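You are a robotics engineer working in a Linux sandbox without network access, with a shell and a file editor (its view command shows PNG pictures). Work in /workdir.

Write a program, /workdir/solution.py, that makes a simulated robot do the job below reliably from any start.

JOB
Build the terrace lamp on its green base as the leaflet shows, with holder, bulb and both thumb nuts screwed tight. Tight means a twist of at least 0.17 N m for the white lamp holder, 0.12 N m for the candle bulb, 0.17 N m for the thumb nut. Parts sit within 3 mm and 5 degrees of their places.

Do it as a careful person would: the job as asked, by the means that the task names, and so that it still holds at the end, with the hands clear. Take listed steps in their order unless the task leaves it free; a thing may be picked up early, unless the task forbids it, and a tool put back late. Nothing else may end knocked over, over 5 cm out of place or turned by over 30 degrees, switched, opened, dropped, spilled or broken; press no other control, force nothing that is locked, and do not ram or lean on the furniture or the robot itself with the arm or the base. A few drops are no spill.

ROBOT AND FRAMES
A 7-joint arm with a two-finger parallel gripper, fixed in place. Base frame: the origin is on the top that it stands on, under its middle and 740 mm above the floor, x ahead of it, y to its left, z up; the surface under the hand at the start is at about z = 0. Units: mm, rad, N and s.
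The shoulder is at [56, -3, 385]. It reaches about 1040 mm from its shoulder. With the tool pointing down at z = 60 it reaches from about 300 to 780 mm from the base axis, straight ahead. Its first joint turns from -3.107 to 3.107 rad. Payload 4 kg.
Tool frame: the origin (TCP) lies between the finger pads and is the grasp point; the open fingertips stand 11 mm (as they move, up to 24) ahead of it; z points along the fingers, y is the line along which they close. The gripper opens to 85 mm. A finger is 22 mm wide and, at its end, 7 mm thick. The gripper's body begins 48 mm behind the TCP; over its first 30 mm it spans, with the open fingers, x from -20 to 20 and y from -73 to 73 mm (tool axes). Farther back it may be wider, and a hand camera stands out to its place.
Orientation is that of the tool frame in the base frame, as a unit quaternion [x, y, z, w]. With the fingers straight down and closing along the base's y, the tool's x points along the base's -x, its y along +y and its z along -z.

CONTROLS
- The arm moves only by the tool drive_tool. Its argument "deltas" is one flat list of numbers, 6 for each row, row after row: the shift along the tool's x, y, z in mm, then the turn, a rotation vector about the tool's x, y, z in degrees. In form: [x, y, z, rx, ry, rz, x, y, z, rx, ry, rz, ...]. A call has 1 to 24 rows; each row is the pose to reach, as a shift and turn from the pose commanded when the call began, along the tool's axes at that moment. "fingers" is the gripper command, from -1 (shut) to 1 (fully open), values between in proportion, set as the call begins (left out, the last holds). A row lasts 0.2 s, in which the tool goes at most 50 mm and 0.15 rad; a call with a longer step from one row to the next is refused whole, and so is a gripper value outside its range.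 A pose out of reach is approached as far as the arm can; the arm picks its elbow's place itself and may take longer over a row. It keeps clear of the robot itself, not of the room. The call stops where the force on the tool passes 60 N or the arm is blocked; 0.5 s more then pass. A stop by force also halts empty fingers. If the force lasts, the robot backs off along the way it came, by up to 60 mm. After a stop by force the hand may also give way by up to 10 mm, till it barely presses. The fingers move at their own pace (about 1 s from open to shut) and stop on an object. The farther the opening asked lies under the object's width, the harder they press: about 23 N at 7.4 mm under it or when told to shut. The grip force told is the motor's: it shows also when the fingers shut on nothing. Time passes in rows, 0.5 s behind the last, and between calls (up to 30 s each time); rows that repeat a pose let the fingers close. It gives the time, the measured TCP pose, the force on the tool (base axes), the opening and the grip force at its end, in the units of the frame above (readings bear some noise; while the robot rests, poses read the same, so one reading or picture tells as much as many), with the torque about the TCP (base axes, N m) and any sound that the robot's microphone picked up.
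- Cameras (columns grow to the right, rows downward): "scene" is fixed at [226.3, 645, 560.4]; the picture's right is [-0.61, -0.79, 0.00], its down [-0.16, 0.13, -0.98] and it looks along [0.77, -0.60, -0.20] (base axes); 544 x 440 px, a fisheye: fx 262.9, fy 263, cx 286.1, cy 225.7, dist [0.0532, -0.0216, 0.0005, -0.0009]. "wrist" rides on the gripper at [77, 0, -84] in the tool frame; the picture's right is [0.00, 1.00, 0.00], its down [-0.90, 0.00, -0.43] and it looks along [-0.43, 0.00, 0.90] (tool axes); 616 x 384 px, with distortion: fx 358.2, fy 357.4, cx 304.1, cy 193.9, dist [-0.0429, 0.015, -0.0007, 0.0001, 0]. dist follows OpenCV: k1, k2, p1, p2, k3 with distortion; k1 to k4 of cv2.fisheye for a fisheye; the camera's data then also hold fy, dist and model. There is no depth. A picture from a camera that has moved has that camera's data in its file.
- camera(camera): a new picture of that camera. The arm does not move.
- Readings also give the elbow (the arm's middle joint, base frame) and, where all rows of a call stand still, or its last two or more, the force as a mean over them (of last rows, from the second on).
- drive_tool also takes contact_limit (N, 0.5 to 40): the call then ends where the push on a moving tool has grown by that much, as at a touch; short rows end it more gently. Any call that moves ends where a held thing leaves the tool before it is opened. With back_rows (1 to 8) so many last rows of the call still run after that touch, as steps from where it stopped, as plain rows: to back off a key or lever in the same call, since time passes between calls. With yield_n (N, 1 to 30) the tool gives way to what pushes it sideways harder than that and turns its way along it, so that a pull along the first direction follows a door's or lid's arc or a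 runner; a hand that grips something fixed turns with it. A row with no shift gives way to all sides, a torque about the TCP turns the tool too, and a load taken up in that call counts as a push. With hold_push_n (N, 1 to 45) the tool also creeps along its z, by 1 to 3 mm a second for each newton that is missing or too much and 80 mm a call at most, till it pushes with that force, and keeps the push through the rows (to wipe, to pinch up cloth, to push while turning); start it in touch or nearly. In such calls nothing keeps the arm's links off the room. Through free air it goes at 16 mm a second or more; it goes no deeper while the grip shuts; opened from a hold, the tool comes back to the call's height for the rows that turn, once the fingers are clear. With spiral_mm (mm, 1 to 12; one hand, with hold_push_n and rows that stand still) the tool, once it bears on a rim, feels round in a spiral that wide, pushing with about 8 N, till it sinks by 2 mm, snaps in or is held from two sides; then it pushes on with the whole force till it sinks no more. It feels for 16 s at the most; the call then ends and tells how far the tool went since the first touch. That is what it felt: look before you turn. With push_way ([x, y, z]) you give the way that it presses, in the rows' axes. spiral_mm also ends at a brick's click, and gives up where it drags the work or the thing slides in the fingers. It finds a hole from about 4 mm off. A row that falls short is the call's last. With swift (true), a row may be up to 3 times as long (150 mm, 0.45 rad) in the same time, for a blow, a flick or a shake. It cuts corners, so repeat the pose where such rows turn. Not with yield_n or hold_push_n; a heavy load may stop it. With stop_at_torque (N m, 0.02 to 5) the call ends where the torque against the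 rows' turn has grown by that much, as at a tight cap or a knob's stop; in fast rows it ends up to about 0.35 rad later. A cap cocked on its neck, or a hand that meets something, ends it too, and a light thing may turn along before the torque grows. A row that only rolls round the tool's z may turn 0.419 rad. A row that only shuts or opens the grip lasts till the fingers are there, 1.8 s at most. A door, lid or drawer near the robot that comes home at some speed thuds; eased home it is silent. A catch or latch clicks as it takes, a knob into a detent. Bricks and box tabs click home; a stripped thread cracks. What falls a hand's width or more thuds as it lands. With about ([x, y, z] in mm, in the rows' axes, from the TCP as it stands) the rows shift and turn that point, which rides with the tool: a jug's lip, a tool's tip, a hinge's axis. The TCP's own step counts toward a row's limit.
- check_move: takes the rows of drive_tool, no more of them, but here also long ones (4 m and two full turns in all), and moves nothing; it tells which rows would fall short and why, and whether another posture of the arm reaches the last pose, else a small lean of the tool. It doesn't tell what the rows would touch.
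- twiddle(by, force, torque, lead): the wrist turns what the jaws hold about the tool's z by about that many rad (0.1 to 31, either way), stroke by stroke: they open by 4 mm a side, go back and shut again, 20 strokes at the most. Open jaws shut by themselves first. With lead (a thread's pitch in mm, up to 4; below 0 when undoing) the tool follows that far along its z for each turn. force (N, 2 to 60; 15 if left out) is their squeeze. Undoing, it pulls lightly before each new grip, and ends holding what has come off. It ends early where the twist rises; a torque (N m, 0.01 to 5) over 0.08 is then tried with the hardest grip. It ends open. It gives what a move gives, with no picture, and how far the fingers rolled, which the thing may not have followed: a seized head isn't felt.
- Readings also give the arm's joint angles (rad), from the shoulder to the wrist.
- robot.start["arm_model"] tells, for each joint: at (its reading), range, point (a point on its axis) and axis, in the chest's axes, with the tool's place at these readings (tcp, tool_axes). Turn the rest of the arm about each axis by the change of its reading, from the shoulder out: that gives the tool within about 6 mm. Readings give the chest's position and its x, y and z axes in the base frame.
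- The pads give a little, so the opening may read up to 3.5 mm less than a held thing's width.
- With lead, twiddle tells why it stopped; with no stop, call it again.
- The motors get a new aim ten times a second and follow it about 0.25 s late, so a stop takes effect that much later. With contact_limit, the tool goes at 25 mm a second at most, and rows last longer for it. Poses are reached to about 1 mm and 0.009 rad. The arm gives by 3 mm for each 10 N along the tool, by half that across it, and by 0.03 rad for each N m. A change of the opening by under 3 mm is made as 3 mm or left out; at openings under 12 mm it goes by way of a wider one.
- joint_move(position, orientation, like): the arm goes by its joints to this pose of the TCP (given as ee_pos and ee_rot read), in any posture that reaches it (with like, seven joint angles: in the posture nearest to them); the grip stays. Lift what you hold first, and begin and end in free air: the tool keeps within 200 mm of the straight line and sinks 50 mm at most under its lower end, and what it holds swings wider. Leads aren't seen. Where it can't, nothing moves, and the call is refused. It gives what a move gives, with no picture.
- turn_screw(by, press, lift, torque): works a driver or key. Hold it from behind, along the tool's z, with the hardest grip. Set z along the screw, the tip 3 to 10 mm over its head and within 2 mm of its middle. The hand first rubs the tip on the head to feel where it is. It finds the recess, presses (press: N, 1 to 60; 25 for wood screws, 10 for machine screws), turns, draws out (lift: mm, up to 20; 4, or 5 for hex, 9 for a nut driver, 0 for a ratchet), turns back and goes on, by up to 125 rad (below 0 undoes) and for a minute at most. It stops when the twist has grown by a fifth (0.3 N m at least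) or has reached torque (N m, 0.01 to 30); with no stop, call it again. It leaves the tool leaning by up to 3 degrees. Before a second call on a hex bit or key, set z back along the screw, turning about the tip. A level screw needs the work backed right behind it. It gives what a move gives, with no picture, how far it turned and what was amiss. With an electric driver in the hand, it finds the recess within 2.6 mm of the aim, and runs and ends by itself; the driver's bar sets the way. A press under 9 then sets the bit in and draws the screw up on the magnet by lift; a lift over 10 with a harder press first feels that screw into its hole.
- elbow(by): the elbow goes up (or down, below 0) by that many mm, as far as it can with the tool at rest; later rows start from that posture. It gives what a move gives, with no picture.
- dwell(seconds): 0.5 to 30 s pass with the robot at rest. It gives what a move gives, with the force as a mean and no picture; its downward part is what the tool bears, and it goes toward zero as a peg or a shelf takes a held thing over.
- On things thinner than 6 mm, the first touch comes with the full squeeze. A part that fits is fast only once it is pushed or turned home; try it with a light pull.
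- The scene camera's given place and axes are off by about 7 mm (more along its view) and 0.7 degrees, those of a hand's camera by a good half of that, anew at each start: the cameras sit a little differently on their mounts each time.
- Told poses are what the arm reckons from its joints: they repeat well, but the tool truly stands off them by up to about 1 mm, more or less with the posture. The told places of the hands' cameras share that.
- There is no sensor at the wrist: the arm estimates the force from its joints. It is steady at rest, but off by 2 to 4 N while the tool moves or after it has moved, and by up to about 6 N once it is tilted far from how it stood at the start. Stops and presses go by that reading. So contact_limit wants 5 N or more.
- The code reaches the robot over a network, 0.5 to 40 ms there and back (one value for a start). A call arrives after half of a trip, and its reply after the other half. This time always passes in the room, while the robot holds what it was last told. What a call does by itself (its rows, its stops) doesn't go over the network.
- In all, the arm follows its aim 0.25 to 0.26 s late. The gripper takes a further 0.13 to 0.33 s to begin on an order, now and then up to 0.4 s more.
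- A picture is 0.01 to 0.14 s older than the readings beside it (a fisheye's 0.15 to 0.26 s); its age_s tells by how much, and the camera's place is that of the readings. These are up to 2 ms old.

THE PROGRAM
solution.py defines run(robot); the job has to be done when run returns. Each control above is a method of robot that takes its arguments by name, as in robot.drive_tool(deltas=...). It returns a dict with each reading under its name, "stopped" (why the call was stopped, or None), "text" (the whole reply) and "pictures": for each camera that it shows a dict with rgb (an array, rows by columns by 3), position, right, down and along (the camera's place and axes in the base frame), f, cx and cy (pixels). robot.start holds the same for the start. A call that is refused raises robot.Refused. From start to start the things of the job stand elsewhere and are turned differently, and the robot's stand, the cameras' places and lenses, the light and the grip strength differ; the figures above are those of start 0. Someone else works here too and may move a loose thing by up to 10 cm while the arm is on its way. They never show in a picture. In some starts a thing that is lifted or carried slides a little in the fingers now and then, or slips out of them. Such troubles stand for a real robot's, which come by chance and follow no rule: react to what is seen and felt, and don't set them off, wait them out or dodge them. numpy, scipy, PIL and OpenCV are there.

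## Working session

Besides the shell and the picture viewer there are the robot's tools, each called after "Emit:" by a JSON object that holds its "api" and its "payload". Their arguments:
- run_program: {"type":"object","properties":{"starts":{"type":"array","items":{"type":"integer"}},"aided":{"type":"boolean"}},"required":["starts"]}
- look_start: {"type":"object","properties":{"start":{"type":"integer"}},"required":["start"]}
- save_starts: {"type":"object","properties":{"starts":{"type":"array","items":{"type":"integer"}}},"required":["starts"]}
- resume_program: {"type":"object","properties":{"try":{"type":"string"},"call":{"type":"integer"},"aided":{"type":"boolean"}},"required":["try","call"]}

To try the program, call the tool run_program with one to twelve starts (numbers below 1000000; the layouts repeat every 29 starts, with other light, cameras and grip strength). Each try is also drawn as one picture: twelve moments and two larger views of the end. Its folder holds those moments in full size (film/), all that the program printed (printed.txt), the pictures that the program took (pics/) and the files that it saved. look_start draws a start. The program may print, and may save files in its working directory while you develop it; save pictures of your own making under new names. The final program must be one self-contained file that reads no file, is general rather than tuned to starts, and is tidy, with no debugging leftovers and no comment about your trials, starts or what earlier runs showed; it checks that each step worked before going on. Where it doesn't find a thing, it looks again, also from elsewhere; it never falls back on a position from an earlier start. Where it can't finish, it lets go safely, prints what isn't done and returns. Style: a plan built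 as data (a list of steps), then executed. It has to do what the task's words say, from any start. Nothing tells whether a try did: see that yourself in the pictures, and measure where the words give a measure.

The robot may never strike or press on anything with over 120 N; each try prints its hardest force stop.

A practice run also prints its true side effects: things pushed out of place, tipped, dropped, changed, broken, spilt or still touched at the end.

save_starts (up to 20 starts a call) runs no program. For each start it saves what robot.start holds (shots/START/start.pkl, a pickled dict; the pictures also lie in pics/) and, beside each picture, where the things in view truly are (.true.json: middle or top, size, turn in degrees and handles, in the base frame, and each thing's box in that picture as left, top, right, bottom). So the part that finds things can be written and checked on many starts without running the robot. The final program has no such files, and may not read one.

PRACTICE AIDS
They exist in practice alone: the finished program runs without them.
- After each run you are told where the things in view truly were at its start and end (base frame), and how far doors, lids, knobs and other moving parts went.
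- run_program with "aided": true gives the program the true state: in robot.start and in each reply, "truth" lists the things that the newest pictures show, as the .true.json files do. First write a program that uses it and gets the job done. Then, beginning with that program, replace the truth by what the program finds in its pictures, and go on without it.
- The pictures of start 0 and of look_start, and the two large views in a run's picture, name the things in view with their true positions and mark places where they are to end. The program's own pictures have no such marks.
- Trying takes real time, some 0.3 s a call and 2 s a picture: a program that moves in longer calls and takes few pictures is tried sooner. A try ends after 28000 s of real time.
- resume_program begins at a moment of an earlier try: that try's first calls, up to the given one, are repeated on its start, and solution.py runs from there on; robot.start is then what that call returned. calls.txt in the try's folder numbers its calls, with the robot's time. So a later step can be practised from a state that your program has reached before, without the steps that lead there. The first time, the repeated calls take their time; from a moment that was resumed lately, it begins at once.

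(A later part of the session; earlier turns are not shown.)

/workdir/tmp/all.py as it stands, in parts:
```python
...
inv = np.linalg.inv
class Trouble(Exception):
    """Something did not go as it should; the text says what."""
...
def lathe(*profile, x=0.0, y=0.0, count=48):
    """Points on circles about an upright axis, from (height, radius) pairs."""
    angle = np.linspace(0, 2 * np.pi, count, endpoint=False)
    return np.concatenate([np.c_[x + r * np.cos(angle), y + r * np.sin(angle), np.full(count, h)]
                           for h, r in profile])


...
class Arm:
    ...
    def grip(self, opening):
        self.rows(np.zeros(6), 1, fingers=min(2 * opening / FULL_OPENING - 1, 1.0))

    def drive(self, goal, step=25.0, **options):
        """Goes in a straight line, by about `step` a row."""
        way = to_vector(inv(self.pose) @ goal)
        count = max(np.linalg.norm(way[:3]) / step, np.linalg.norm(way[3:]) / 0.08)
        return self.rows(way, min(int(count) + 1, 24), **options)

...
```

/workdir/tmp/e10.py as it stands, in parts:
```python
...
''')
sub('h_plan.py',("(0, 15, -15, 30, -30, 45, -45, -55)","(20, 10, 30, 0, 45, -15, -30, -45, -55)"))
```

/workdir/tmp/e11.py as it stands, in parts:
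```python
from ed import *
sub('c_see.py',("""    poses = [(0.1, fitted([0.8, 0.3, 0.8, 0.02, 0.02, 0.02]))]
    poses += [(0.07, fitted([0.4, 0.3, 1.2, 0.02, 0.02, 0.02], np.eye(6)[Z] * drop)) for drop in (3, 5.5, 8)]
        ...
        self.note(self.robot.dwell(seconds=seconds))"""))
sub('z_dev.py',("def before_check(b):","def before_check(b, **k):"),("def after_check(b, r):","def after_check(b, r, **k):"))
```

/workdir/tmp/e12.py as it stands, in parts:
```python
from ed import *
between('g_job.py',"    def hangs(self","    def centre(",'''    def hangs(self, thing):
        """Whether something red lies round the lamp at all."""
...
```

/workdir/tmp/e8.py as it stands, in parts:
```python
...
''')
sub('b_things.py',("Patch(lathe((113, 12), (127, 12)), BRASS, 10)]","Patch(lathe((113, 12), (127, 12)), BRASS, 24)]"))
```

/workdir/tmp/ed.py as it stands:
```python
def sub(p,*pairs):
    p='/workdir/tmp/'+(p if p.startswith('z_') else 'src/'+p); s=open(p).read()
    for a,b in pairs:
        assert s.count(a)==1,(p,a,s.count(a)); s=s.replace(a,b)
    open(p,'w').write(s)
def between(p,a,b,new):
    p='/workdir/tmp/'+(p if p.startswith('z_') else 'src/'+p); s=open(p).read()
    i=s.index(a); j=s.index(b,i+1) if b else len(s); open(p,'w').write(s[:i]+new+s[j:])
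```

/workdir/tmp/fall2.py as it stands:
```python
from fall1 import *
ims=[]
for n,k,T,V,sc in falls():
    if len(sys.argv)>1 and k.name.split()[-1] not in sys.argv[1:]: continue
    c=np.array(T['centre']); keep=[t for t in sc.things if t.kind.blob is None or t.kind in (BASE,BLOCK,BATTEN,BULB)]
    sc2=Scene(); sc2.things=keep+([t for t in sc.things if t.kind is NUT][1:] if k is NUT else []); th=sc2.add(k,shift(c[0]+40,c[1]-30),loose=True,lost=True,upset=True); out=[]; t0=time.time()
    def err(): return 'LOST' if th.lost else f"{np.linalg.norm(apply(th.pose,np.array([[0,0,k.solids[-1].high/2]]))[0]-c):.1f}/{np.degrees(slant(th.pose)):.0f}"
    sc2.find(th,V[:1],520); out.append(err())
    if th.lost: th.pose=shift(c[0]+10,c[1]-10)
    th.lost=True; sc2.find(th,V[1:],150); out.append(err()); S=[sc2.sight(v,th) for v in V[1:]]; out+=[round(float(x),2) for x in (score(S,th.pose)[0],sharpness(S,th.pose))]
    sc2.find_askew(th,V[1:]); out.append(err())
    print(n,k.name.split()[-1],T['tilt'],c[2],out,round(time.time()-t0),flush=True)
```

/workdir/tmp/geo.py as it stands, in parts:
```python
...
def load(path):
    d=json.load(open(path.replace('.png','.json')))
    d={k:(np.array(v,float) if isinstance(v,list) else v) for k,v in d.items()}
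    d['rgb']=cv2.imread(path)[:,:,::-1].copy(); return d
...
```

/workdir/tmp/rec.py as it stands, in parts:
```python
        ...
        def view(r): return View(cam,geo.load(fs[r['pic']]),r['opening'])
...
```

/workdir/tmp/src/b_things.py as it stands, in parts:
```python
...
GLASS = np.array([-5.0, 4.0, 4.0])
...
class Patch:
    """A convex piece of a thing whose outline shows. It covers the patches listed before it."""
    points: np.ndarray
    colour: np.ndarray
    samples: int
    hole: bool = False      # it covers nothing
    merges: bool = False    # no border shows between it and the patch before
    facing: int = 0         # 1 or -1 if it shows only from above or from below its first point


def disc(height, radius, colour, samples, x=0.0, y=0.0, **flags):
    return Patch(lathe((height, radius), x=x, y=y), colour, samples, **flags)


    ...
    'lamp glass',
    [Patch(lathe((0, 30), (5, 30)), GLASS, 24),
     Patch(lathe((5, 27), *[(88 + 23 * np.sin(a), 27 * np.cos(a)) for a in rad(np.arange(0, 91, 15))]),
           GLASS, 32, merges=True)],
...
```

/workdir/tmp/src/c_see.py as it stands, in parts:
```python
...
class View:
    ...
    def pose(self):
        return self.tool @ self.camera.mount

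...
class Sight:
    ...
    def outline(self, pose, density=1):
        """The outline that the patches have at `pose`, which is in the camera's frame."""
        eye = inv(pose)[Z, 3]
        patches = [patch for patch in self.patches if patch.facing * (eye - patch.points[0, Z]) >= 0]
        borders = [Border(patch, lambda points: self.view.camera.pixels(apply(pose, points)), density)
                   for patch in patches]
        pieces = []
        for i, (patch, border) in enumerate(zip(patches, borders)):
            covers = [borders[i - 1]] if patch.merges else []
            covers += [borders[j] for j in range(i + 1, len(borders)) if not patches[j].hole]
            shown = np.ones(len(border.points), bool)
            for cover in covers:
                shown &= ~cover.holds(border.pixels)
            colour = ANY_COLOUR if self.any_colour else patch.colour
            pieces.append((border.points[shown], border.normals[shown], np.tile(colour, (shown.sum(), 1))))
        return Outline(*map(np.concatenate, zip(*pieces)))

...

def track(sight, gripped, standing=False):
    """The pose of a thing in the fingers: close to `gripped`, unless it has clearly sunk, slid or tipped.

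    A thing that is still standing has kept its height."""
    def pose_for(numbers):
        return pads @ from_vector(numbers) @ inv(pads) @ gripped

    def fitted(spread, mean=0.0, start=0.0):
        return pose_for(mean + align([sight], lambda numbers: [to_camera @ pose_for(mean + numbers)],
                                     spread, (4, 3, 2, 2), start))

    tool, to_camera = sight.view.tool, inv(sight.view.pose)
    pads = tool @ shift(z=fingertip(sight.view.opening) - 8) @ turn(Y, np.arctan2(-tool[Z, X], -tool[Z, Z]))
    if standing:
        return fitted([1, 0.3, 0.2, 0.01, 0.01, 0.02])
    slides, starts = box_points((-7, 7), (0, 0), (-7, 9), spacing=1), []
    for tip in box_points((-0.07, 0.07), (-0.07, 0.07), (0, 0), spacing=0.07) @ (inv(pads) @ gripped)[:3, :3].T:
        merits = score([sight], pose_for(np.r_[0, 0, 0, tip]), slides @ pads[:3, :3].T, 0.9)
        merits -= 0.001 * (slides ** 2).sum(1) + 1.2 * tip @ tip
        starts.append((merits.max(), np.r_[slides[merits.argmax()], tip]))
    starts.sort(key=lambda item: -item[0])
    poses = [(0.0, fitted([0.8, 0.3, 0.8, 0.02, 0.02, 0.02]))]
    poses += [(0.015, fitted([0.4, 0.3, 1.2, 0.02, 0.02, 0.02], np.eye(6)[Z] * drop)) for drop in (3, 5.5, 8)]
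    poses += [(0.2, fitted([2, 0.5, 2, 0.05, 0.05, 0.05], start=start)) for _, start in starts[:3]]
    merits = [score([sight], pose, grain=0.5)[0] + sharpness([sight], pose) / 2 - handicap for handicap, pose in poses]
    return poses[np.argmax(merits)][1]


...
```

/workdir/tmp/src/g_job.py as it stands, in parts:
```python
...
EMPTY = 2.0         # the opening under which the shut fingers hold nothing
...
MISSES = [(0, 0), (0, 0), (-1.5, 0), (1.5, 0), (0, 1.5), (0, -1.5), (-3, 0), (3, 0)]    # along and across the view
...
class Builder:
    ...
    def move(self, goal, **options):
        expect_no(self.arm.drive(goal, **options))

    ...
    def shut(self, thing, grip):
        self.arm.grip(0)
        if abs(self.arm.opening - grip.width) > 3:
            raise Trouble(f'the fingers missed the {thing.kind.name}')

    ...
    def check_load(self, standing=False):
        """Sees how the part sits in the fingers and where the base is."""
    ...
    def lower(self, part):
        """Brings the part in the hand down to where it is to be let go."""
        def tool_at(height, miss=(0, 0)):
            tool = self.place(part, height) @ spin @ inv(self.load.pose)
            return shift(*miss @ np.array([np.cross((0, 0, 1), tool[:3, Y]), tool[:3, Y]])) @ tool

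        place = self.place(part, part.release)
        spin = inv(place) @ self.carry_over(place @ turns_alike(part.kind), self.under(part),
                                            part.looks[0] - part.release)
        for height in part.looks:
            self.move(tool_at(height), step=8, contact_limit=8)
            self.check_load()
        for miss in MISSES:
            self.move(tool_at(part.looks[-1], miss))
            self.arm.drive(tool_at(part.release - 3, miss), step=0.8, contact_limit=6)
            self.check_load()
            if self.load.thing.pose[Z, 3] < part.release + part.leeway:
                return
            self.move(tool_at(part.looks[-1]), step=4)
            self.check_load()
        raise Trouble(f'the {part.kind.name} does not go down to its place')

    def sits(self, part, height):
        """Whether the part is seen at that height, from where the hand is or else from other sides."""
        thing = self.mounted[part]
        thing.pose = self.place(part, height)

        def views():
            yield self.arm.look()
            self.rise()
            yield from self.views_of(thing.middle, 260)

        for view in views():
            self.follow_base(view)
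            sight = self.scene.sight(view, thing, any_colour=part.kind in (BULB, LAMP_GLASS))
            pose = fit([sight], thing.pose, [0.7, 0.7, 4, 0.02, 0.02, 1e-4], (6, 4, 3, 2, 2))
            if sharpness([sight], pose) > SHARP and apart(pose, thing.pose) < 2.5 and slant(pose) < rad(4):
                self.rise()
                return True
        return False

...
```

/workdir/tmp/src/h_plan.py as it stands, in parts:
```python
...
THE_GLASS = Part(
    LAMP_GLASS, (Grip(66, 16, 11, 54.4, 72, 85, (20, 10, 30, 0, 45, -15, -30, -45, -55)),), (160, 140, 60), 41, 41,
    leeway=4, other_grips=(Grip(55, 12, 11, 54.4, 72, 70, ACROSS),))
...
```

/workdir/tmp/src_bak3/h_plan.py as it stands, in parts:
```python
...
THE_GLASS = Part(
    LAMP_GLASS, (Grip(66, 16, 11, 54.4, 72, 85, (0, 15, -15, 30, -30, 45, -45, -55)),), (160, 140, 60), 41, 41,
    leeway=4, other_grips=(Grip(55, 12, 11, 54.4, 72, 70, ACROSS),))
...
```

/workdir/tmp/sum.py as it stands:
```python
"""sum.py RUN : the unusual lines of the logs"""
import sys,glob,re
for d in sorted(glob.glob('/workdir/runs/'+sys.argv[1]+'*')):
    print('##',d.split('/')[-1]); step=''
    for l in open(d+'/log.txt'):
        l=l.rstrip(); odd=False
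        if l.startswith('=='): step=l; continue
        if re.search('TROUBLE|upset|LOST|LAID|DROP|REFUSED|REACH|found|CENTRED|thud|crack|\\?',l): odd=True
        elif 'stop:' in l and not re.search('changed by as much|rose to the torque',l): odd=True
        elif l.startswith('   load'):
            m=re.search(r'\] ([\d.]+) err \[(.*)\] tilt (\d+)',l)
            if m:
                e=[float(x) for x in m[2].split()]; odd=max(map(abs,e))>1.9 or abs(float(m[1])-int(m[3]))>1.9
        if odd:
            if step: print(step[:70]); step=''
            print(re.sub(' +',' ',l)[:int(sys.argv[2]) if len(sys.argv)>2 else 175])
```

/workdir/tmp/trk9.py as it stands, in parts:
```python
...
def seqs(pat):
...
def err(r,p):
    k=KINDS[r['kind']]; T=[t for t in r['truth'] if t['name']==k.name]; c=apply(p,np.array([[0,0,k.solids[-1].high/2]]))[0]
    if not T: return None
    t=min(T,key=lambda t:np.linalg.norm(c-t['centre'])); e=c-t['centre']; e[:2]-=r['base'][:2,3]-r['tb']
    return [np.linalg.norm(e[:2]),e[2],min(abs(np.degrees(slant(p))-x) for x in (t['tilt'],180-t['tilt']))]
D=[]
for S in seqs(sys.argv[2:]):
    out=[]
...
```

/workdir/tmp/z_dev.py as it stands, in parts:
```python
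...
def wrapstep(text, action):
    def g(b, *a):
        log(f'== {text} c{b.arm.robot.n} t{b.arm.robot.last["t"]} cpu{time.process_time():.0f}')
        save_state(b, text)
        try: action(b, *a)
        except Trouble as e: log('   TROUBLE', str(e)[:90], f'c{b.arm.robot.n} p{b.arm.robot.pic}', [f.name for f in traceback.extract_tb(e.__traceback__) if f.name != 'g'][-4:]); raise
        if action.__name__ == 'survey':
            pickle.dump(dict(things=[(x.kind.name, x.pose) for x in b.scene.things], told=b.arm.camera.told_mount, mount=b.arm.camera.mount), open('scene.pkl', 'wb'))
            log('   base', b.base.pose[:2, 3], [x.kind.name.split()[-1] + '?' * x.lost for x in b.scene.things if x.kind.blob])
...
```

```bash
cd /workdir; cp -r tmp/src tmp/src_bak4; python tmp/sum.py 051 140
```

```text
## 051_start210
== set the bulb in the holder c83 t238.9 cpu42
 LAID 102 c120
 examined upset candle bulb 101 err [-1. -0.7 0. ] tilt 101 p32
== lay the gasket round the collar c182 t494.8 cpu52
 [204] drive_tool stop: stopped in row 3: the held thing left the tool; the commanded pose is [2.5, 2.5, 0.4]
 TROUBLE stopped in row 3: the held thing left the tool; the commanded pose is now the measured one c204 p48 ['take', 'lift', 'move', 'expec
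== lay the gasket round the collar c212 t551.9 cpu54
 examined upset red gasket 0 err [-1.1 0.1 -0.5] tilt 0 p52
 load p55 c235 w5.6 [ 0.2 0. -0.3] [0.5 0.1 0.4] at [179.6 -61.7 12.5] 0.1 err [-0.8 -1.1 -1.2] tilt 3
== stand the glass on the gasket c254 t618.9 cpu56
 load p62 c266 w53.9 [ 0. -0.2 0. ] [-1. 0.1 0.3] at [-149.1 161.5 0.6] 0.3 err [-2.7 0. -0. ] tilt 0
 load p63 c271 w53.9 [-0.4 0.7 0.1] [1.6 0.4 2.9] at [ -0.4 -1.1 157.5] 0.5 err [-2.6 0.3 -3.2] tilt 0
 load p64 c274 w53.9 [-0.5 0.7 0.1] [1.6 0.5 2.9] at [ 0.4 -1. 159.8] 0.5 err [-1.8 0.7 -2.8] tilt 0
 load p65 c277 w53.9 [ 0.1 -0.1 -0. ] [-0.1 -0. 0.1] at [ -0.9 0.8 143.3] 1.1 err [-2.2 0.2 0.6] tilt 1
 load p66 c280 w53.9 [-0. 0.9 0. ] [1.9 0. 3. ] at [ 1. 0.7 56.6] 1.0 err [-1.9 -0.1 -3. ] tilt 1
== put the guard over the glass and the studs c289 t666.7 cpu58
 [303] drive_tool stop: stopped in row 3: the held thing left the tool; the commanded pose is [-0.9, -0.8, 0.9]
 TROUBLE stopped in row 3: the held thing left the tool; the commanded pose is now the measured one c303 p71 ['take', 'lift', 'move', 'expec
== put the guard over the glass and the studs c311 t704.8 cpu65
 examined upset brass guard 0 err [-0.3 0.2 -0.5] tilt 0 p75
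## 051_start220
== set the holder on the base c35 t65.0 cpu44
 [48] drive_tool stop: stopped in row 3: the held thing left the tool; the commanded pose is [-0.1, -2.0, 1.0]
 TROUBLE stopped in row 3: the held thing left the tool; the commanded pose is now the measured one c48 p14 ['take', 'lift', 'move', 'expect
== set the holder on the base c56 t128.6 cpu47
 examined upset white lamp holder 0 err [ 0.1 -0.4 -0.5] tilt 0 p18
== lay the gasket round the collar c173 t469.4 cpu55
 [195] drive_tool stop: stopped in row 5: the held thing left the tool; the commanded pose is [0.8, -2.3, -1.9]
 TROUBLE stopped in row 5: the held thing left the tool; the commanded pose is now the measured one c195 p47 ['lift', 'rise', 'move', 'expec
== lay the gasket round the collar c203 t530.8 cpu57
 examined upset red gasket 0 p51
 load p54 c228 w5.2 [0. 0. 0.1] [-0. -0.1 -0. ] at [-303.6 64.9 0.7] 0.1 err [-0.1 1.8 0. ] tilt 178
 REFUSED joint_move it found no way there; nothing moved
 load p55 c240 w5.2 [ 1. -0.1 0.7] [ 0.5 -0.4 -1. ] at [ -1. -0.3 152.1] 1.4 err [-0.3 1. 0.3] tilt 178
 load p56 c243 w5.2 [ 1. -0.1 0.8] [ 0.5 -0.4 -1. ] at [ 0.3 0.1 139.5] 0.1 err [-0.3 0.4 -0.3] tilt 179
 load p57 c247 w5.2 [ 1. -0.1 0.8] [ 0.6 -0.5 -0.9] at [ -0.4 0.3 121.8] 0.0 err [0.2 0.6 0.1] tilt 179
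== stand the glass on the gasket c252 t599.7 cpu59
 load p62 c269 w54.0 [ 0.4 0.1 -0.1] [ 2.2 -0.5 7.8] at [ 0.3 0.3 151.9] 0.7 err [ 0.3 -0.1 11.2] tilt 1
 load p63 c272 w54.0 [ 0.3 0.1 -0.1] [ 2.2 -0.4 7.7] at [ -0.8 0.1 159.7] 0.2 err [ 0.5 0.2 10.9] tilt 0
 load p64 c275 w54.0 [ 0.5 0.1 -0.1] [ 2.2 -0.5 7.8] at [ 0.5 -0.9 140.3] 0.3 err [ 0.3 0.7 11.5] tilt 1
 load p65 c278 w54.0 [-0.3 0.1 0.1] [2.2 0.3 7.8] at [ 0.3 -0.4 60.3] 0.6 err [ 0.6 0.2 10.6] tilt 0
 load p66 c282 w54.0 [-0.4 0.1 0.1] [2.2 0.5 7.8] at [-0.1 -0. 52.8] 0.4 err [ 0.9 0.4 11. ] tilt 0
 load p67 c285 w54.0 [-0.3 0.1 0.1] [2.2 0.3 7.8] at [-0.8 -0. 59.4] 0.5 err [ 0.9 -0.2 10.7] tilt 1
 load p68 c289 w54.0 [-0.1 0.8 0. ] [2.5 0.1 5.5] at [ 1. 0.8 55. ] 0.8 err [ 0.6 0.5 13.2] tilt 1
 load p70 c296 w54.0 [-0.3 0.2 0.1] [2.3 0.4 7.8] at [-0.5 -0.8 52.4] 0.4 err [ 0.6 -0.5 10.7] tilt 0
 load p71 c299 w54.0 [-0.4 0.2 0.1] [2.4 0.4 7.8] at [-0.6 -0.4 59.8] 0.1 err [ 0.7 -0.3 11.1] tilt 1
 load p72 c303 w54.0 [-0.3 0.2 0.1] [2.3 0.4 7.8] at [ 1.2 0.3 52.9] 0.0 err [ 0.6 0.3 11.2] tilt 1
 load p74 c310 w54.0 [-0.3 0.1 0.1] [2.3 0.3 7.8] at [ 0.4 -0.9 52.6] 0.0 err [ 0.7 -0.1 10.8] tilt 0
 load p75 c313 w54.0 [-0.2 0.1 0.1] [2.3 0.3 7.8] at [ 0.1 -1. 59.9] 0.1 err [ 0.4 0.1 11.1] tilt 1
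 load p76 c317 w54.0 [-0.2 0.1 0.1] [1.5 0.3 5.3] at [-0.2 0.6 55.2] 0.3 err [ 0.1 -0. 13.4] tilt 0
 load p77 c320 w54.0 [ 0.1 0.2 -0. ] [ 2.3 -0.1 7.7] at [-0.4 1.1 57. ] 0.4 err [ 1. -0.3 11.2] tilt 1
 load p78 c324 w54.0 [-0.1 0.5 0. ] [2.7 0.1 7.8] at [-2.2 -1.1 53. ] 0.4 err [-0.3 -0.1 11.3] tilt 2
 TROUBLE the lamp glass does not go down to its place c334 p81 ['mount', 'lower']
== stand the glass on the gasket c336 t689.5 cpu63
 LAID 0 c346
 examined upset lamp glass 0 p86
 [369] drive_tool stop: stopped in row 4: the held thing left the tool; the commanded pose is [1.5, -1.6, 1.4]
 TROUBLE stopped in row 4: the held thing left the tool; the commanded pose is now the measured one c369 p89 ['lift', 'rise', 'move', 'expec
== stand the glass on the gasket c378 t762.3 cpu67
 examined upset lamp glass 0 p93
 load p101 c417 w54.0 [ 0.1 -0.4 0. ] [-0.4 -0.1 -0.1] at [-0.3 -0.1 44.7] 0.7 err [ 2.1 -0.1 2.9] tilt 0
== put the guard over the glass and the studs c422 t823.7 cpu72
 TROUBLE stopped in row 6: the force on the tool changed by as much as was asked; the commanded pos c447 p107 ['mount', 'lower', 'move', 'ex
== put the guard over the glass and the studs c449 t856.2 cpu73
 LAID 0 c459
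 examined upset brass guard 0 err [ 0.4 -0.3 -0.5] tilt 0 p112
 [486] joint_move stop: the held thing left the tool; the commanded pose is now the measured o [0.3, -1.1, 1.4]
 TROUBLE the held thing left the tool; the commanded pose is now the measured one c486 p115 ['lower', 'carry_over', 'travel', 'expect_no']
## 051_start221
== set the bulb in the holder c82 t233.3 cpu49
 LAID 102 c113
 examined upset candle bulb 102 err [ 0.3 -0.2 -0. ] tilt 101 p32
 REFUSED joint_move it found no way there; nothing moved
== lay the gasket round the collar c184 t494.1 cpu60
 load p49 c213 w5.3 [-1.1 -0.5 0.1] [-0.8 0.3 -1.4] at [ 0.3 -2. 151.1] 1.0 err [ 0.4 -0.2 0.5] tilt 4
 load p50 c216 w5.3 [-1.1 -0.5 0.2] [-0.8 0.3 -1.4] at [ 0.7 -0.1 139.9] 0.4 err [-0.2 -0.1 0.4] tilt 4
 load p51 c220 w5.3 [-1. -0.5 0.2] [-0.9 0.2 -1.3] at [ -0.2 0.9 123.2] 0.3 err [-0.2 0. 0.7] tilt 4
== stand the glass on the gasket c225 t564.8 cpu62
 load p56 c242 w54.9 [-0.6 0.5 0.2] [1.4 0.7 2.9] at [ -0.2 0.5 157.2] 0.5 err [-1.5 0.3 -3.4] tilt 0
 load p57 c245 w54.9 [-0.6 0.5 0.2] [1.4 0.7 2.9] at [ -0.1 0.6 159.9] 0.4 err [-1.9 0.1 -2.6] tilt 0
 load p58 c248 w54.9 [-0.5 0.5 0.1] [1.5 0.6 2.9] at [ -0.1 -0.6 140. ] 0.2 err [-1.7 -0.3 -3.5] tilt 0
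 load p60 c255 w54.9 [-0.3 0.7 0.1] [1.7 0.3 3. ] at [ 1.7 0.7 38.7] 1.1 err [-1.2 0.4 -2.9] tilt 1
## 051_start225
== set the bulb in the holder c82 t233.2 cpu49
 load p27 c103 w34.5 [-0. -0.1 0.1] [-1.1 0.1 -0.8] at [-192. 3.6 26.6] 101.4 err [ 2. -0.1 0.1] tilt 101
== set the second thumb nut on its stud c481 t826.5 cpu60
 [498] drive_tool stop: stopped in row 5: the held thing left the tool; the commanded pose is [0.5, 0.2, -0.1]
 TROUBLE stopped in row 5: the held thing left the tool; the commanded pose is now the measured one c498 p76 ['lift', 'rise', 'move', 'expec
== set the second thumb nut on its stud c506 t874.0 cpu62
 examined upset thumb nut 180 err [ 0.3 -0.4 0. ] tilt 180 p80
 [538] drive_tool stop: stopped in row 3: the held thing left the tool; the commanded pose is [2.9, -0.2, 0.7]
 TROUBLE stopped in row 3: the held thing left the tool; the commanded pose is now the measured one c538 p84 ['take', 'lay_down', 'move', 'e
== set the second thumb nut on its stud c546 t966.0 cpu80
 examined upset thumb nut 180 p88
 LAID 90 c585
 examined upset thumb nut 90 err [ 0.3 -0.4 -0. ] tilt 90 p96
 load p99 c612 w23.1 [0. 0.1 0. ] [ 0.5 -0. 0.7] at [ 62.5 213.8 12.5] 89.7 err [3.3 2.6 0.3] tilt 90
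 load p101 c626 w23.1 [ 0. 0.8 -0. ] [-0.5 -0. -0.6] at [66.2 0.2 83.3] 0.8 err [ 2.3 -1.7 -0.9] tilt 2
 load p102 c629 w23.1 [-0. 0.8 0. ] [-0.5 0. -0.6] at [66.3 0.1 63.8] 0.1 err [ 2.2 -1.3 -0.4] tilt 1
## 051_start290
== lay the gasket round the collar c146 t414.0 cpu52
 load p40 c167 w5.5 [ 0. 0. -0.1] [0.1 0.1 0. ] at [-180.6 60.7 12.1] 0.2 err [ 0.7 -0.6 -1.3] tilt 3
== set the second thumb nut on its stud c481 t828.6 cpu61
 TROUBLE the fingers missed the thumb nut c493 p75 ['mount', 'take', 'lift', 'shut']
== set the second thumb nut on its stud c497 t849.2 cpu63
 TROUBLE the thumb nut is not where it was c501 p76 ['take', 'lift', 'reach', 'watch']
== set the second thumb nut on its stud c503 t855.5 cpu65
 examined upset thumb nut 0 err [0.3 1.2 0. ] tilt 0 p79
## 051_start291
== lay the gasket round the collar c146 t416.1 cpu48
 load p41 c171 w5.7 [ 0.2 0. -0.3] [0.5 0. 0.4] at [-180.2 62.4 12.2] 0.0 err [ 0.3 -1.3 -2.3] tilt 5
 load p42 c178 w5.7 [-2.3 -0.3 -1.5] [ 1.6 0.5 -2.5] at [ 0.3 -1. 153.6] 2.8 err [-0.9 -0.2 1.2] tilt 5
## 051_start292
== set the bulb in the holder c87 t244.0 cpu48
 LAID 102 c118
 examined upset candle bulb 102 err [-0.7 0.8 -0. ] tilt 101 p32
== set the second thumb nut on its stud c500 t884.9 cpu64
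 [516] drive_tool stop: stopped in row 1: the held thing left the tool; the commanded pose is [0.1, -1.1, -1.6]
 TROUBLE stopped in row 1: the held thing left the tool; the commanded pose is now the measured one c516 p84 ['lift', 'rise', 'move', 'expec
== set the second thumb nut on its stud c524 t921.9 cpu66
 examined upset thumb nut 0 err [-0.1 0.6 0. ] tilt 0 p88
== screw the second thumb nut tight c567 t983.4 cpu72
 TROUBLE the fingers missed the thumb nut c727 p98 ['screw_from_the_side', 'stroke', 'shut']
## 051_start293
== lay the gasket round the collar c149 t420.6 cpu50
 load p41 c169 w5.5 [-0.2 0. 0.3] [ 0.6 -0.1 0.4] at [-180.3 58.1 12.7] 0.2 err [-0.4 -1.1 -1.1] tilt 3
## 051_start294
== set the bulb in the holder c83 t236.4 cpu43
 REFUSED joint_move it found no way there; nothing moved
## 051_start295
== set the bulb in the holder c82 t236.6 cpu49
 LAID 102 c114
 examined upset candle bulb 101 err [-0.5 -0.7 0. ] tilt 101 p32
== lay the gasket round the collar c183 t485.8 cpu56
 REFUSED joint_move it found no way there; nothing moved
```

```bash
cd /workdir; sed -n '/put the guard.* c422/,/set the first/p' runs/051_start220/log.txt | cut -c1-150 | grep -v "^  reach" | head -24; sed -n '/screw the second/,$p' runs/051_start292/log.txt | cut -c1-150; sed -n '722,729p' runs/051_start292/calls.txt | cut -c1-200; cd tmp; python rec.py 051_start2 "tag=='load' and kind=='lamp glass' and ((run[-3:]=='220' and pic in (61,62,65)) or (run[-3:]=='210' and pic in (62,63,66)))" 3 "(210,230)"
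```

```text
== put the guard over the glass and the studs c422 t823.7 cpu72
   reached 
   load p105 c435 w23.6 [ 0.1 -0.1 -0.2] [ 0.3 -0.2  0.1] at [319.6   2.1   0.2] 0.2 
   load p106 c443 w23.6 [-0.  0.  0.] [ 0.2 -0.   0.3] at [ -0.7   0.3 160. ] 0.3 
   load p107 c446 w23.6 [-0.   0.   0.1] [ 0.2 -0.   0.3] at [  0.8  -0.  160.1] 0.4 
   [447] drive_tool stop: stopped in row 6: the force on the tool changed by as much as was aske   [2.9, 0.1, -0.5] 
   TROUBLE stopped in row 6: the force on the tool changed by as much as was asked; the commanded pos c447 p107 ['mount', 'lower', 'move', 'expect_no'
== put the guard over the glass and the studs c449 t856.2 cpu73
   load p108 c452 w23.6 [ 1.3 -0.   1. ] [ 0.2 -3.4  0.1] at [ 210.8 -217.9  150.5] 1.4 err [ 1.  -0.5 -0.3] tilt 1
   [454] drive_tool stop: stopped in row 21: the force on the tool changed by as much as was ask   [0.5, 0.1, 0.2] 
   LAID 0 c459
   examined upset brass guard 0 err [ 0.4 -0.3 -0.5] tilt 0 p112
   reached err [ 0.6 -0.6 -0.5] tilt 0
   load p115 c480 w23.2 [ 0.2 -0.7 -0. ] [-0.4 -0.4  0. ] at [ 210.1 -220.4    0.1] 0.3 err [ 0.6 -0.6 -0.6] tilt 0
   [486] joint_move stop: the held thing left the tool; the commanded pose is now the measured o   [0.3, -1.1, 1.4] 
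   TROUBLE the held thing left the tool; the commanded pose is now the measured one c486 p115 ['lower', 'carry_over', 'travel', 'expect_no']
== put the guard over the glass and the studs c494 t949.0 cpu89
   inspect p117 [-0.8  0.3  0.8 -0.2  0.7] 0.85 0.42 [([489.0, 121.0, 110.0], 0)]
== set the first thumb nut on its stud c497 t950.8 cpu89
== screw the second thumb nut tight c567 t983.4 cpu72
  reach thumb nut [ 392.3 -220.5   78.8] lean 25 q [-0.9  0.8  0.   2.1  1.9 -0.5 -0.4] c567
   reached err [ 1.   1.4 -6.2] tilt 0
   TROUBLE the fingers missed the thumb nut c727 p98 ['screw_from_the_side', 'stroke', 'shut']
== screw the second thumb nut tight c731 t1235.5 cpu72
  reach thumb nut [ 392.9 -220.1   78.8] lean 25 q [-0.9  0.8  0.   2.1  1.9 -0.5 -0.4] c731
   reached err [ 0.6  1.2 -0.2] tilt 0
   inspect p101 [-0.1  0.1  2.3 -0.  -0. ] 0.75 1.0 [([394.0, -220.0, 57.0], 0)]
== take the hand away c919 t1490.7 cpu74
722 1221.6 s drive_tool
723 1223.6 s drive_tool
724 1225.9 s drive_tool
725 1228.0 s drive_tool
726 1228.7 s drive_tool
727 1229.9 s drive_tool
728 1230.9 s dwell
729 1233.0 s drive_tool
```

View /workdir/tmp/a.png

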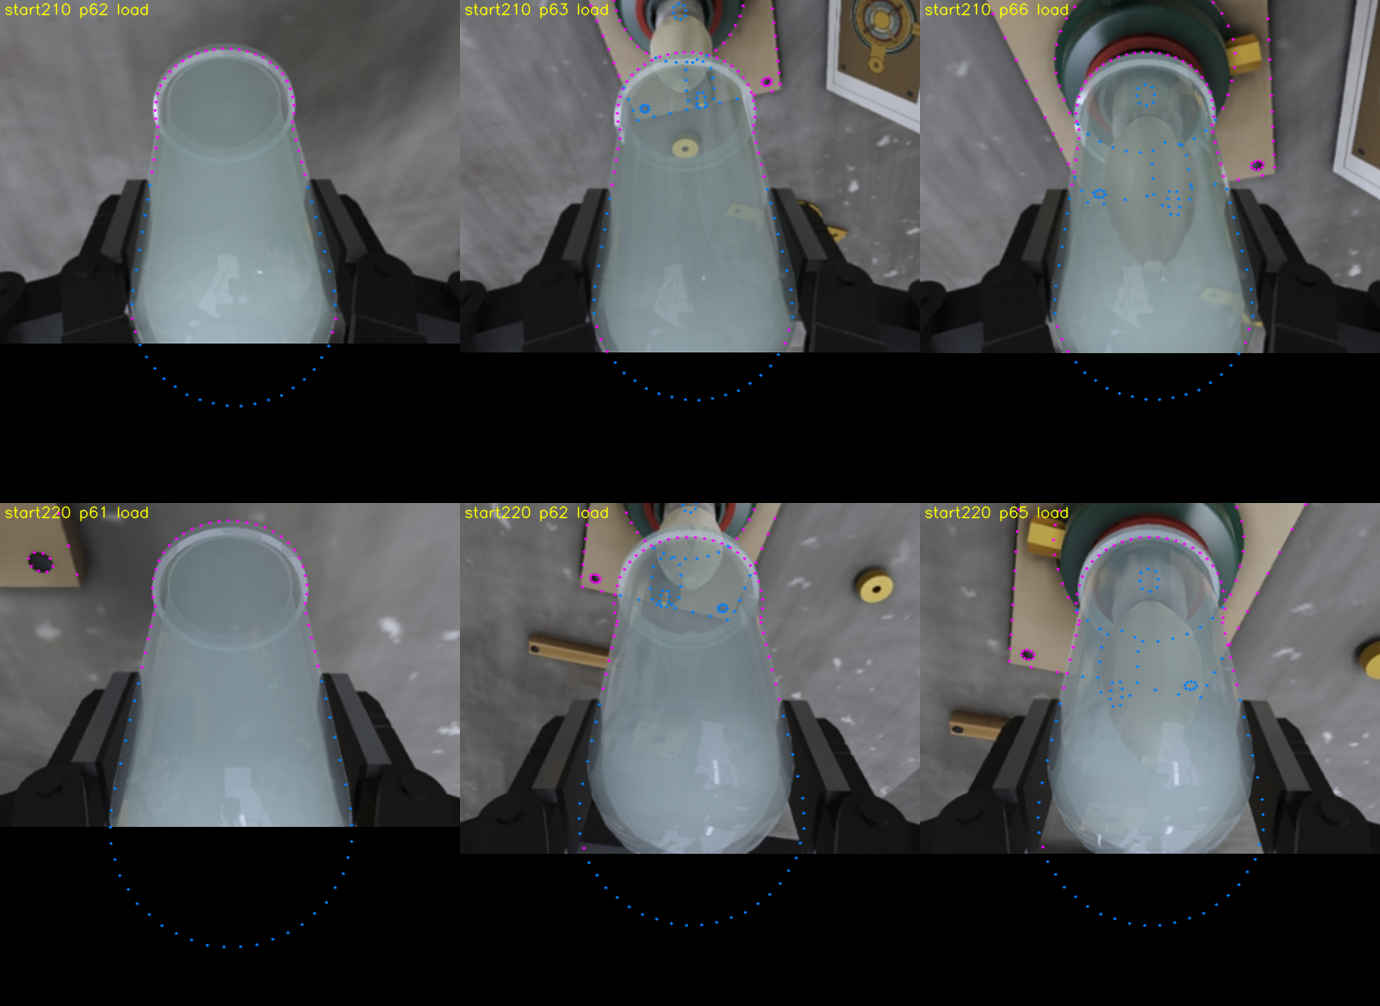

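```bash
cd /workdir/tmp; cat > e13.py <<'F'
from ed import *
sub('b_things.py',("    [Patch(lathe((0, 30), (5, 30)), GLASS, 24),\n","    [Patch(lathe((0, 30), (5, 30)), GLASS, 16), disc(5, 30, GLASS, 16, facing=1),\n"))
sub('c_see.py',("for drop in (3, 5.5, 8)]","for drop in SINKINGS]"),("def track(","SINKINGS = np.arange(3, 24, 2.5)\n\n\ndef track("),
("covers = [borders[i - 1]] if patch.merges else []","covers = borders[:i] if patch.merges else []"))
sub('b_things.py',("# no border shows between it and the patch before","# no border shows between it and the patches before"))
between('g_job.py',"        for height in part.looks:","    def sits(",'''        heights = (self.load.thing.pose[Z, 3], *part.looks, part.release)
        for above, height in zip(heights, heights[1:]):
            if not any(descend(above, height, miss) for miss in MISSES):
                raise Trouble(f'the {part.kind.name} does not go down to its place')

''')
sub('g_job.py',("""        place = self.place(part, part.release)
        spin =""","""        def descend(above, height, miss):
            \"\"\"Goes down and tells whether the part got there; if it has caught on something, goes back up.\"\"\"
            if any(miss):
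                self.move(tool_at(above, miss))
            if height == part.release:
                self.move(tool_at(above, miss))
                self.arm.drive(tool_at(height - 3, miss), step=0.8, contact_limit=6)
                touched = True
            else:
                touched = self.arm.drive(tool_at(height, miss), step=8, contact_limit=8)
            self.check_load()
            if not touched or self.load.thing.pose[Z, 3] < height + part.leeway:
                return True
            self.move(tool_at(above), step=4)
            self.check_load()
            return False

        place = self.place(part, part.release)
        spin ="""))
sub('g_job.py',("""            if any(miss):
                self.move(tool_at(above, miss))
            if height == part.release:
                self.move(tool_at(above, miss))
                self.arm.drive(tool_at(height - 3, miss), step=0.8, contact_limit=6)
                touched = True
            else:
                touched = self.arm.drive(tool_at(height, miss), step=8, contact_limit=8)
            self.check_load()
            if not touched or self.load.thing.pose[Z, 3] < height + part.leeway:
""","""            last = height == part.release
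            self.move(tool_at(above, miss))
            touched = (self.arm.drive(tool_at(height - 3, miss), step=0.8, contact_limit=6) if last else
                       self.arm.drive(tool_at(height, miss), step=8, contact_limit=8))
            self.check_load()
            if self.load.thing.pose[Z, 3] < height + part.leeway or not (last or touched):
"""),
("heights = (self.load.thing.pose[Z, 3], *part.looks, part.release)","heights = (max(self.load.thing.pose[Z, 3], part.looks[0]), *part.looks, part.release)"),
("if abs(self.arm.opening - grip.width) > 3:","if not max(grip.width - 4.5, EMPTY) < self.arm.opening < grip.width + 3:"))
sub('z_dev.py',("f'c{b.arm.robot.n} p{b.arm.robot.pic}', [f.name","f'c{b.arm.robot.n} p{b.arm.robot.pic} w{b.arm.opening}', [f.name"),("str(e)[:90]","str(e)[:60]"))
F
python e13.py; cat > trk13.py <<'F'
import sys; sys.argv.insert(1,'[]')
exec(open('trk9.py').read().replace("for S in seqs(sys.argv[2:]):","for S in seqs(sys.argv[3:]):\n    if S[0]['kind'].split()[-1] not in sys.argv[2]: continue"))
for S in D:
    r,s=S[0]; p=track(s,r['nominal'],True); g=inv(s.view.tool)@p; f=lambda e:'-' if e is None else '%.1f/%.1f'%tuple(e[:2])
    print(r['run'][1:3]+r['run'][9:],r['kind'].split()[-1],round(np.degrees(np.arcsin(r['tool'][2,0]))),f(err(r,p)),[f(err(r,track(s,s.view.tool@g))) for r,s in S[1:]])
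F
timeout 500 python trk13.py glass 051 050_start2[23]; python fall2.py glass
```

```text
50221 glass -15 1.8/-0.3 ['2.2/-3.7', '0.7/-0.3', '1.8/-3.2', '1.9/-8.5']
50225 glass 0 1.5/-0.8 ['0.7/-0.9', '0.7/-0.2', '0.5/-0.3', '0.6/-1.0']
50231 glass -15 0.3/-0.7 ['0.8/-0.4', '1.0/-0.7', '0.9/-0.9', '0.8/-0.0']
51210 glass -15 2.0/-0.0 ['0.3/0.4', '0.2/0.6', '1.3/-3.1', '0.1/1.1']
51220 glass -15 0.7/19.3 ['0.6/-0.6', '0.7/0.0', '0.5/-0.9', '0.8/-0.6']
51221 glass -15 1.9/-0.2 ['1.8/-2.9', '0.5/-0.1', '2.0/-8.9', '0.1/1.0']
51225 glass 10 1.0/-0.3 ['1.0/-0.6', '1.5/-0.6', '0.6/-0.4', '0.9/-0.6']
51290 glass 10 0.2/-0.5 ['0.6/0.4', '0.2/-0.3', '0.8/-0.4', '0.0/0.0']
51291 glass 10 1.1/-0.3 ['0.9/0.3', '0.7/0.1', '0.9/0.3', '1.1/-0.6']
51292 glass -15 0.7/0.2 ['0.7/-0.0', '0.2/-0.0', '0.6/0.2', '0.4/-0.1']
51293 glass 10 1.5/0.4 ['1.4/0.4', '1.9/0.1', '1.3/0.2', '1.1/0.1']
51294 glass 0 0.4/-0.8 ['0.5/0.0', '0.9/0.0', '0.6/-0.1', '0.5/-0.4']
51295 glass 10 0.6/-0.5 ['0.7/-0.5', '0.7/0.3', '1.0/-0.5', '0.4/-0.5']
233 glass 92 29.0 ['0.9/92', '0.8/92', 0.93, 0.64, '0.8/92'] 3
237 glass 92 29.0 ['1.0/92', '1.4/92', 0.83, 0.5, '1.4/92'] 3
243 glass 92 29.0 ['1.0/92', '5.9/92', 0.68, 0.31, '1.0/93'] 3
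245 glass 92 29.0 ['0.4/92', '0.3/92', 0.85, 0.55, '0.3/92'] 3
```

```bash
cd /workdir/tmp; cat > e14.py <<'F'
from ed import *
sub('b_things.py',("(5, 30)), GLASS, 16), disc(5, 30, GLASS, 16, facing=1),","(5, 30)), GLASS, 8), disc(5, 30, GLASS, 28, facing=1),"))
sub('h_plan.py',("(20, 10, 30, 0, 45, -15, -30, -45, -55)","(0, 15, -15, 30, -30, 45, -45, -55)"))
F
python e14.py; export OMP_NUM_THREADS=1; python fall2.py glass > p1.out & timeout 500 python trk13.py glass 051 050_start2[23] 048_start20; wait; cat p1.out; sed -n '/def lower/,/def sits/p' src/g_job.py
```

```text
48206 glass 0 1.3/-0.6 ['0.6/0.1', '0.5/-0.3', '1.0/0.5', '1.1/-0.4']
48208 glass 0 1.5/-0.6 ['1.6/-1.5', '1.6/-0.8', '1.9/-0.9', '1.6/-0.9']
48209 glass 0 0.3/-0.6 ['0.2/-3.4', '0.2/-3.5', '0.2/0.2', '0.3/-0.2']
50221 glass -15 1.8/-0.3 ['2.1/-8.8', '2.0/-8.7', '1.7/-8.3', '1.9/-8.4']
50225 glass 0 1.5/-0.8 ['0.7/-0.8', '0.7/-0.2', '0.5/-0.2', '1.1/-1.2']
50231 glass -15 0.3/-0.7 ['0.8/-0.3', '0.9/-0.6', '0.9/-0.8', '0.7/-3.9']
51210 glass -15 2.2/-0.0 ['0.3/0.4', '0.2/0.7', '1.3/-8.4', '1.7/-8.1']
51220 glass -15 0.6/19.3 ['0.4/-0.6', '0.6/0.0', '0.5/0.6', '1.0/2.3']
51221 glass -15 2.0/-0.2 ['1.9/-8.0', '1.8/-8.8', '2.1/-9.0', '1.5/-8.2']
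51225 glass 10 1.4/-0.3 ['1.6/-0.7', '2.0/-0.7', '1.1/-0.5', '1.2/-0.6']
51290 glass 10 0.5/-0.5 ['0.8/0.4', '0.5/-0.3', '1.0/-0.5', '0.2/-0.1']
51291 glass 10 1.3/-0.3 ['1.2/0.2', '0.9/0.0', '1.2/0.2', '1.3/-0.6']
51292 glass -15 0.7/0.2 ['0.7/0.0', '0.2/0.0', '0.7/-3.7', '0.4/-0.0']
51293 glass 10 1.8/0.4 ['1.8/0.3', '2.3/0.0', '1.8/0.1', '1.3/0.0']
51294 glass 0 0.8/-0.8 ['1.0/-0.1', '1.5/-0.1', '1.4/-0.4', '1.3/-0.7']
51295 glass 10 0.7/-0.5 ['0.8/-0.4', '0.9/0.2', '1.1/-0.5', '0.5/-0.4']
233 glass 92 29.0 ['1.2/92', '0.8/92', 0.9, 0.57, '0.8/92'] 4
237 glass 92 29.0 ['5.3/92', '6.0/92', 0.87, 0.49, '6.0/92'] 4
243 glass 92 29.0 ['1.1/92', '5.9/92', 0.77, 0.37, '5.9/92'] 4
245 glass 92 29.0 ['4.8/92', '0.5/92', 0.78, 0.52, '0.5/92'] 4
    def lower(self, part):
        """Brings the part in the hand down to where it is to be let go."""
        def tool_at(height, miss=(0, 0)):
            tool = self.place(part, height) @ spin @ inv(self.load.pose)
            return shift(*miss @ np.array([np.cross((0, 0, 1), tool[:3, Y]), tool[:3, Y]])) @ tool

        def descend(above, height, miss):
            """Goes down and tells whether the part got there; if it has caught on something, goes back up."""
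            last = height == part.release
            self.move(tool_at(above, miss))
            touched = (self.arm.drive(tool_at(height - 3, miss), step=0.8, contact_limit=6) if last else
                       self.arm.drive(tool_at(height, miss), step=8, contact_limit=8))
            self.check_load()
            if self.load.thing.pose[Z, 3] < height + part.leeway or not (last or touched):
                return True
            self.move(tool_at(above), step=4)
            self.check_load()
            return False

        place = self.place(part, part.release)
        spin = inv(place) @ self.carry_over(place @ turns_alike(part.kind), self.under(part),
                                            part.looks[0] - part.release)
        heights = (max(self.load.thing.pose[Z, 3], part.looks[0]), *part.looks, part.release)
        for above, height in zip(heights, heights[1:]):
            if not any(descend(above, height, miss) for miss in MISSES):
                raise Trouble(f'the {part.kind.name} does not go down to its place')

    def sits(self, part, height):
```

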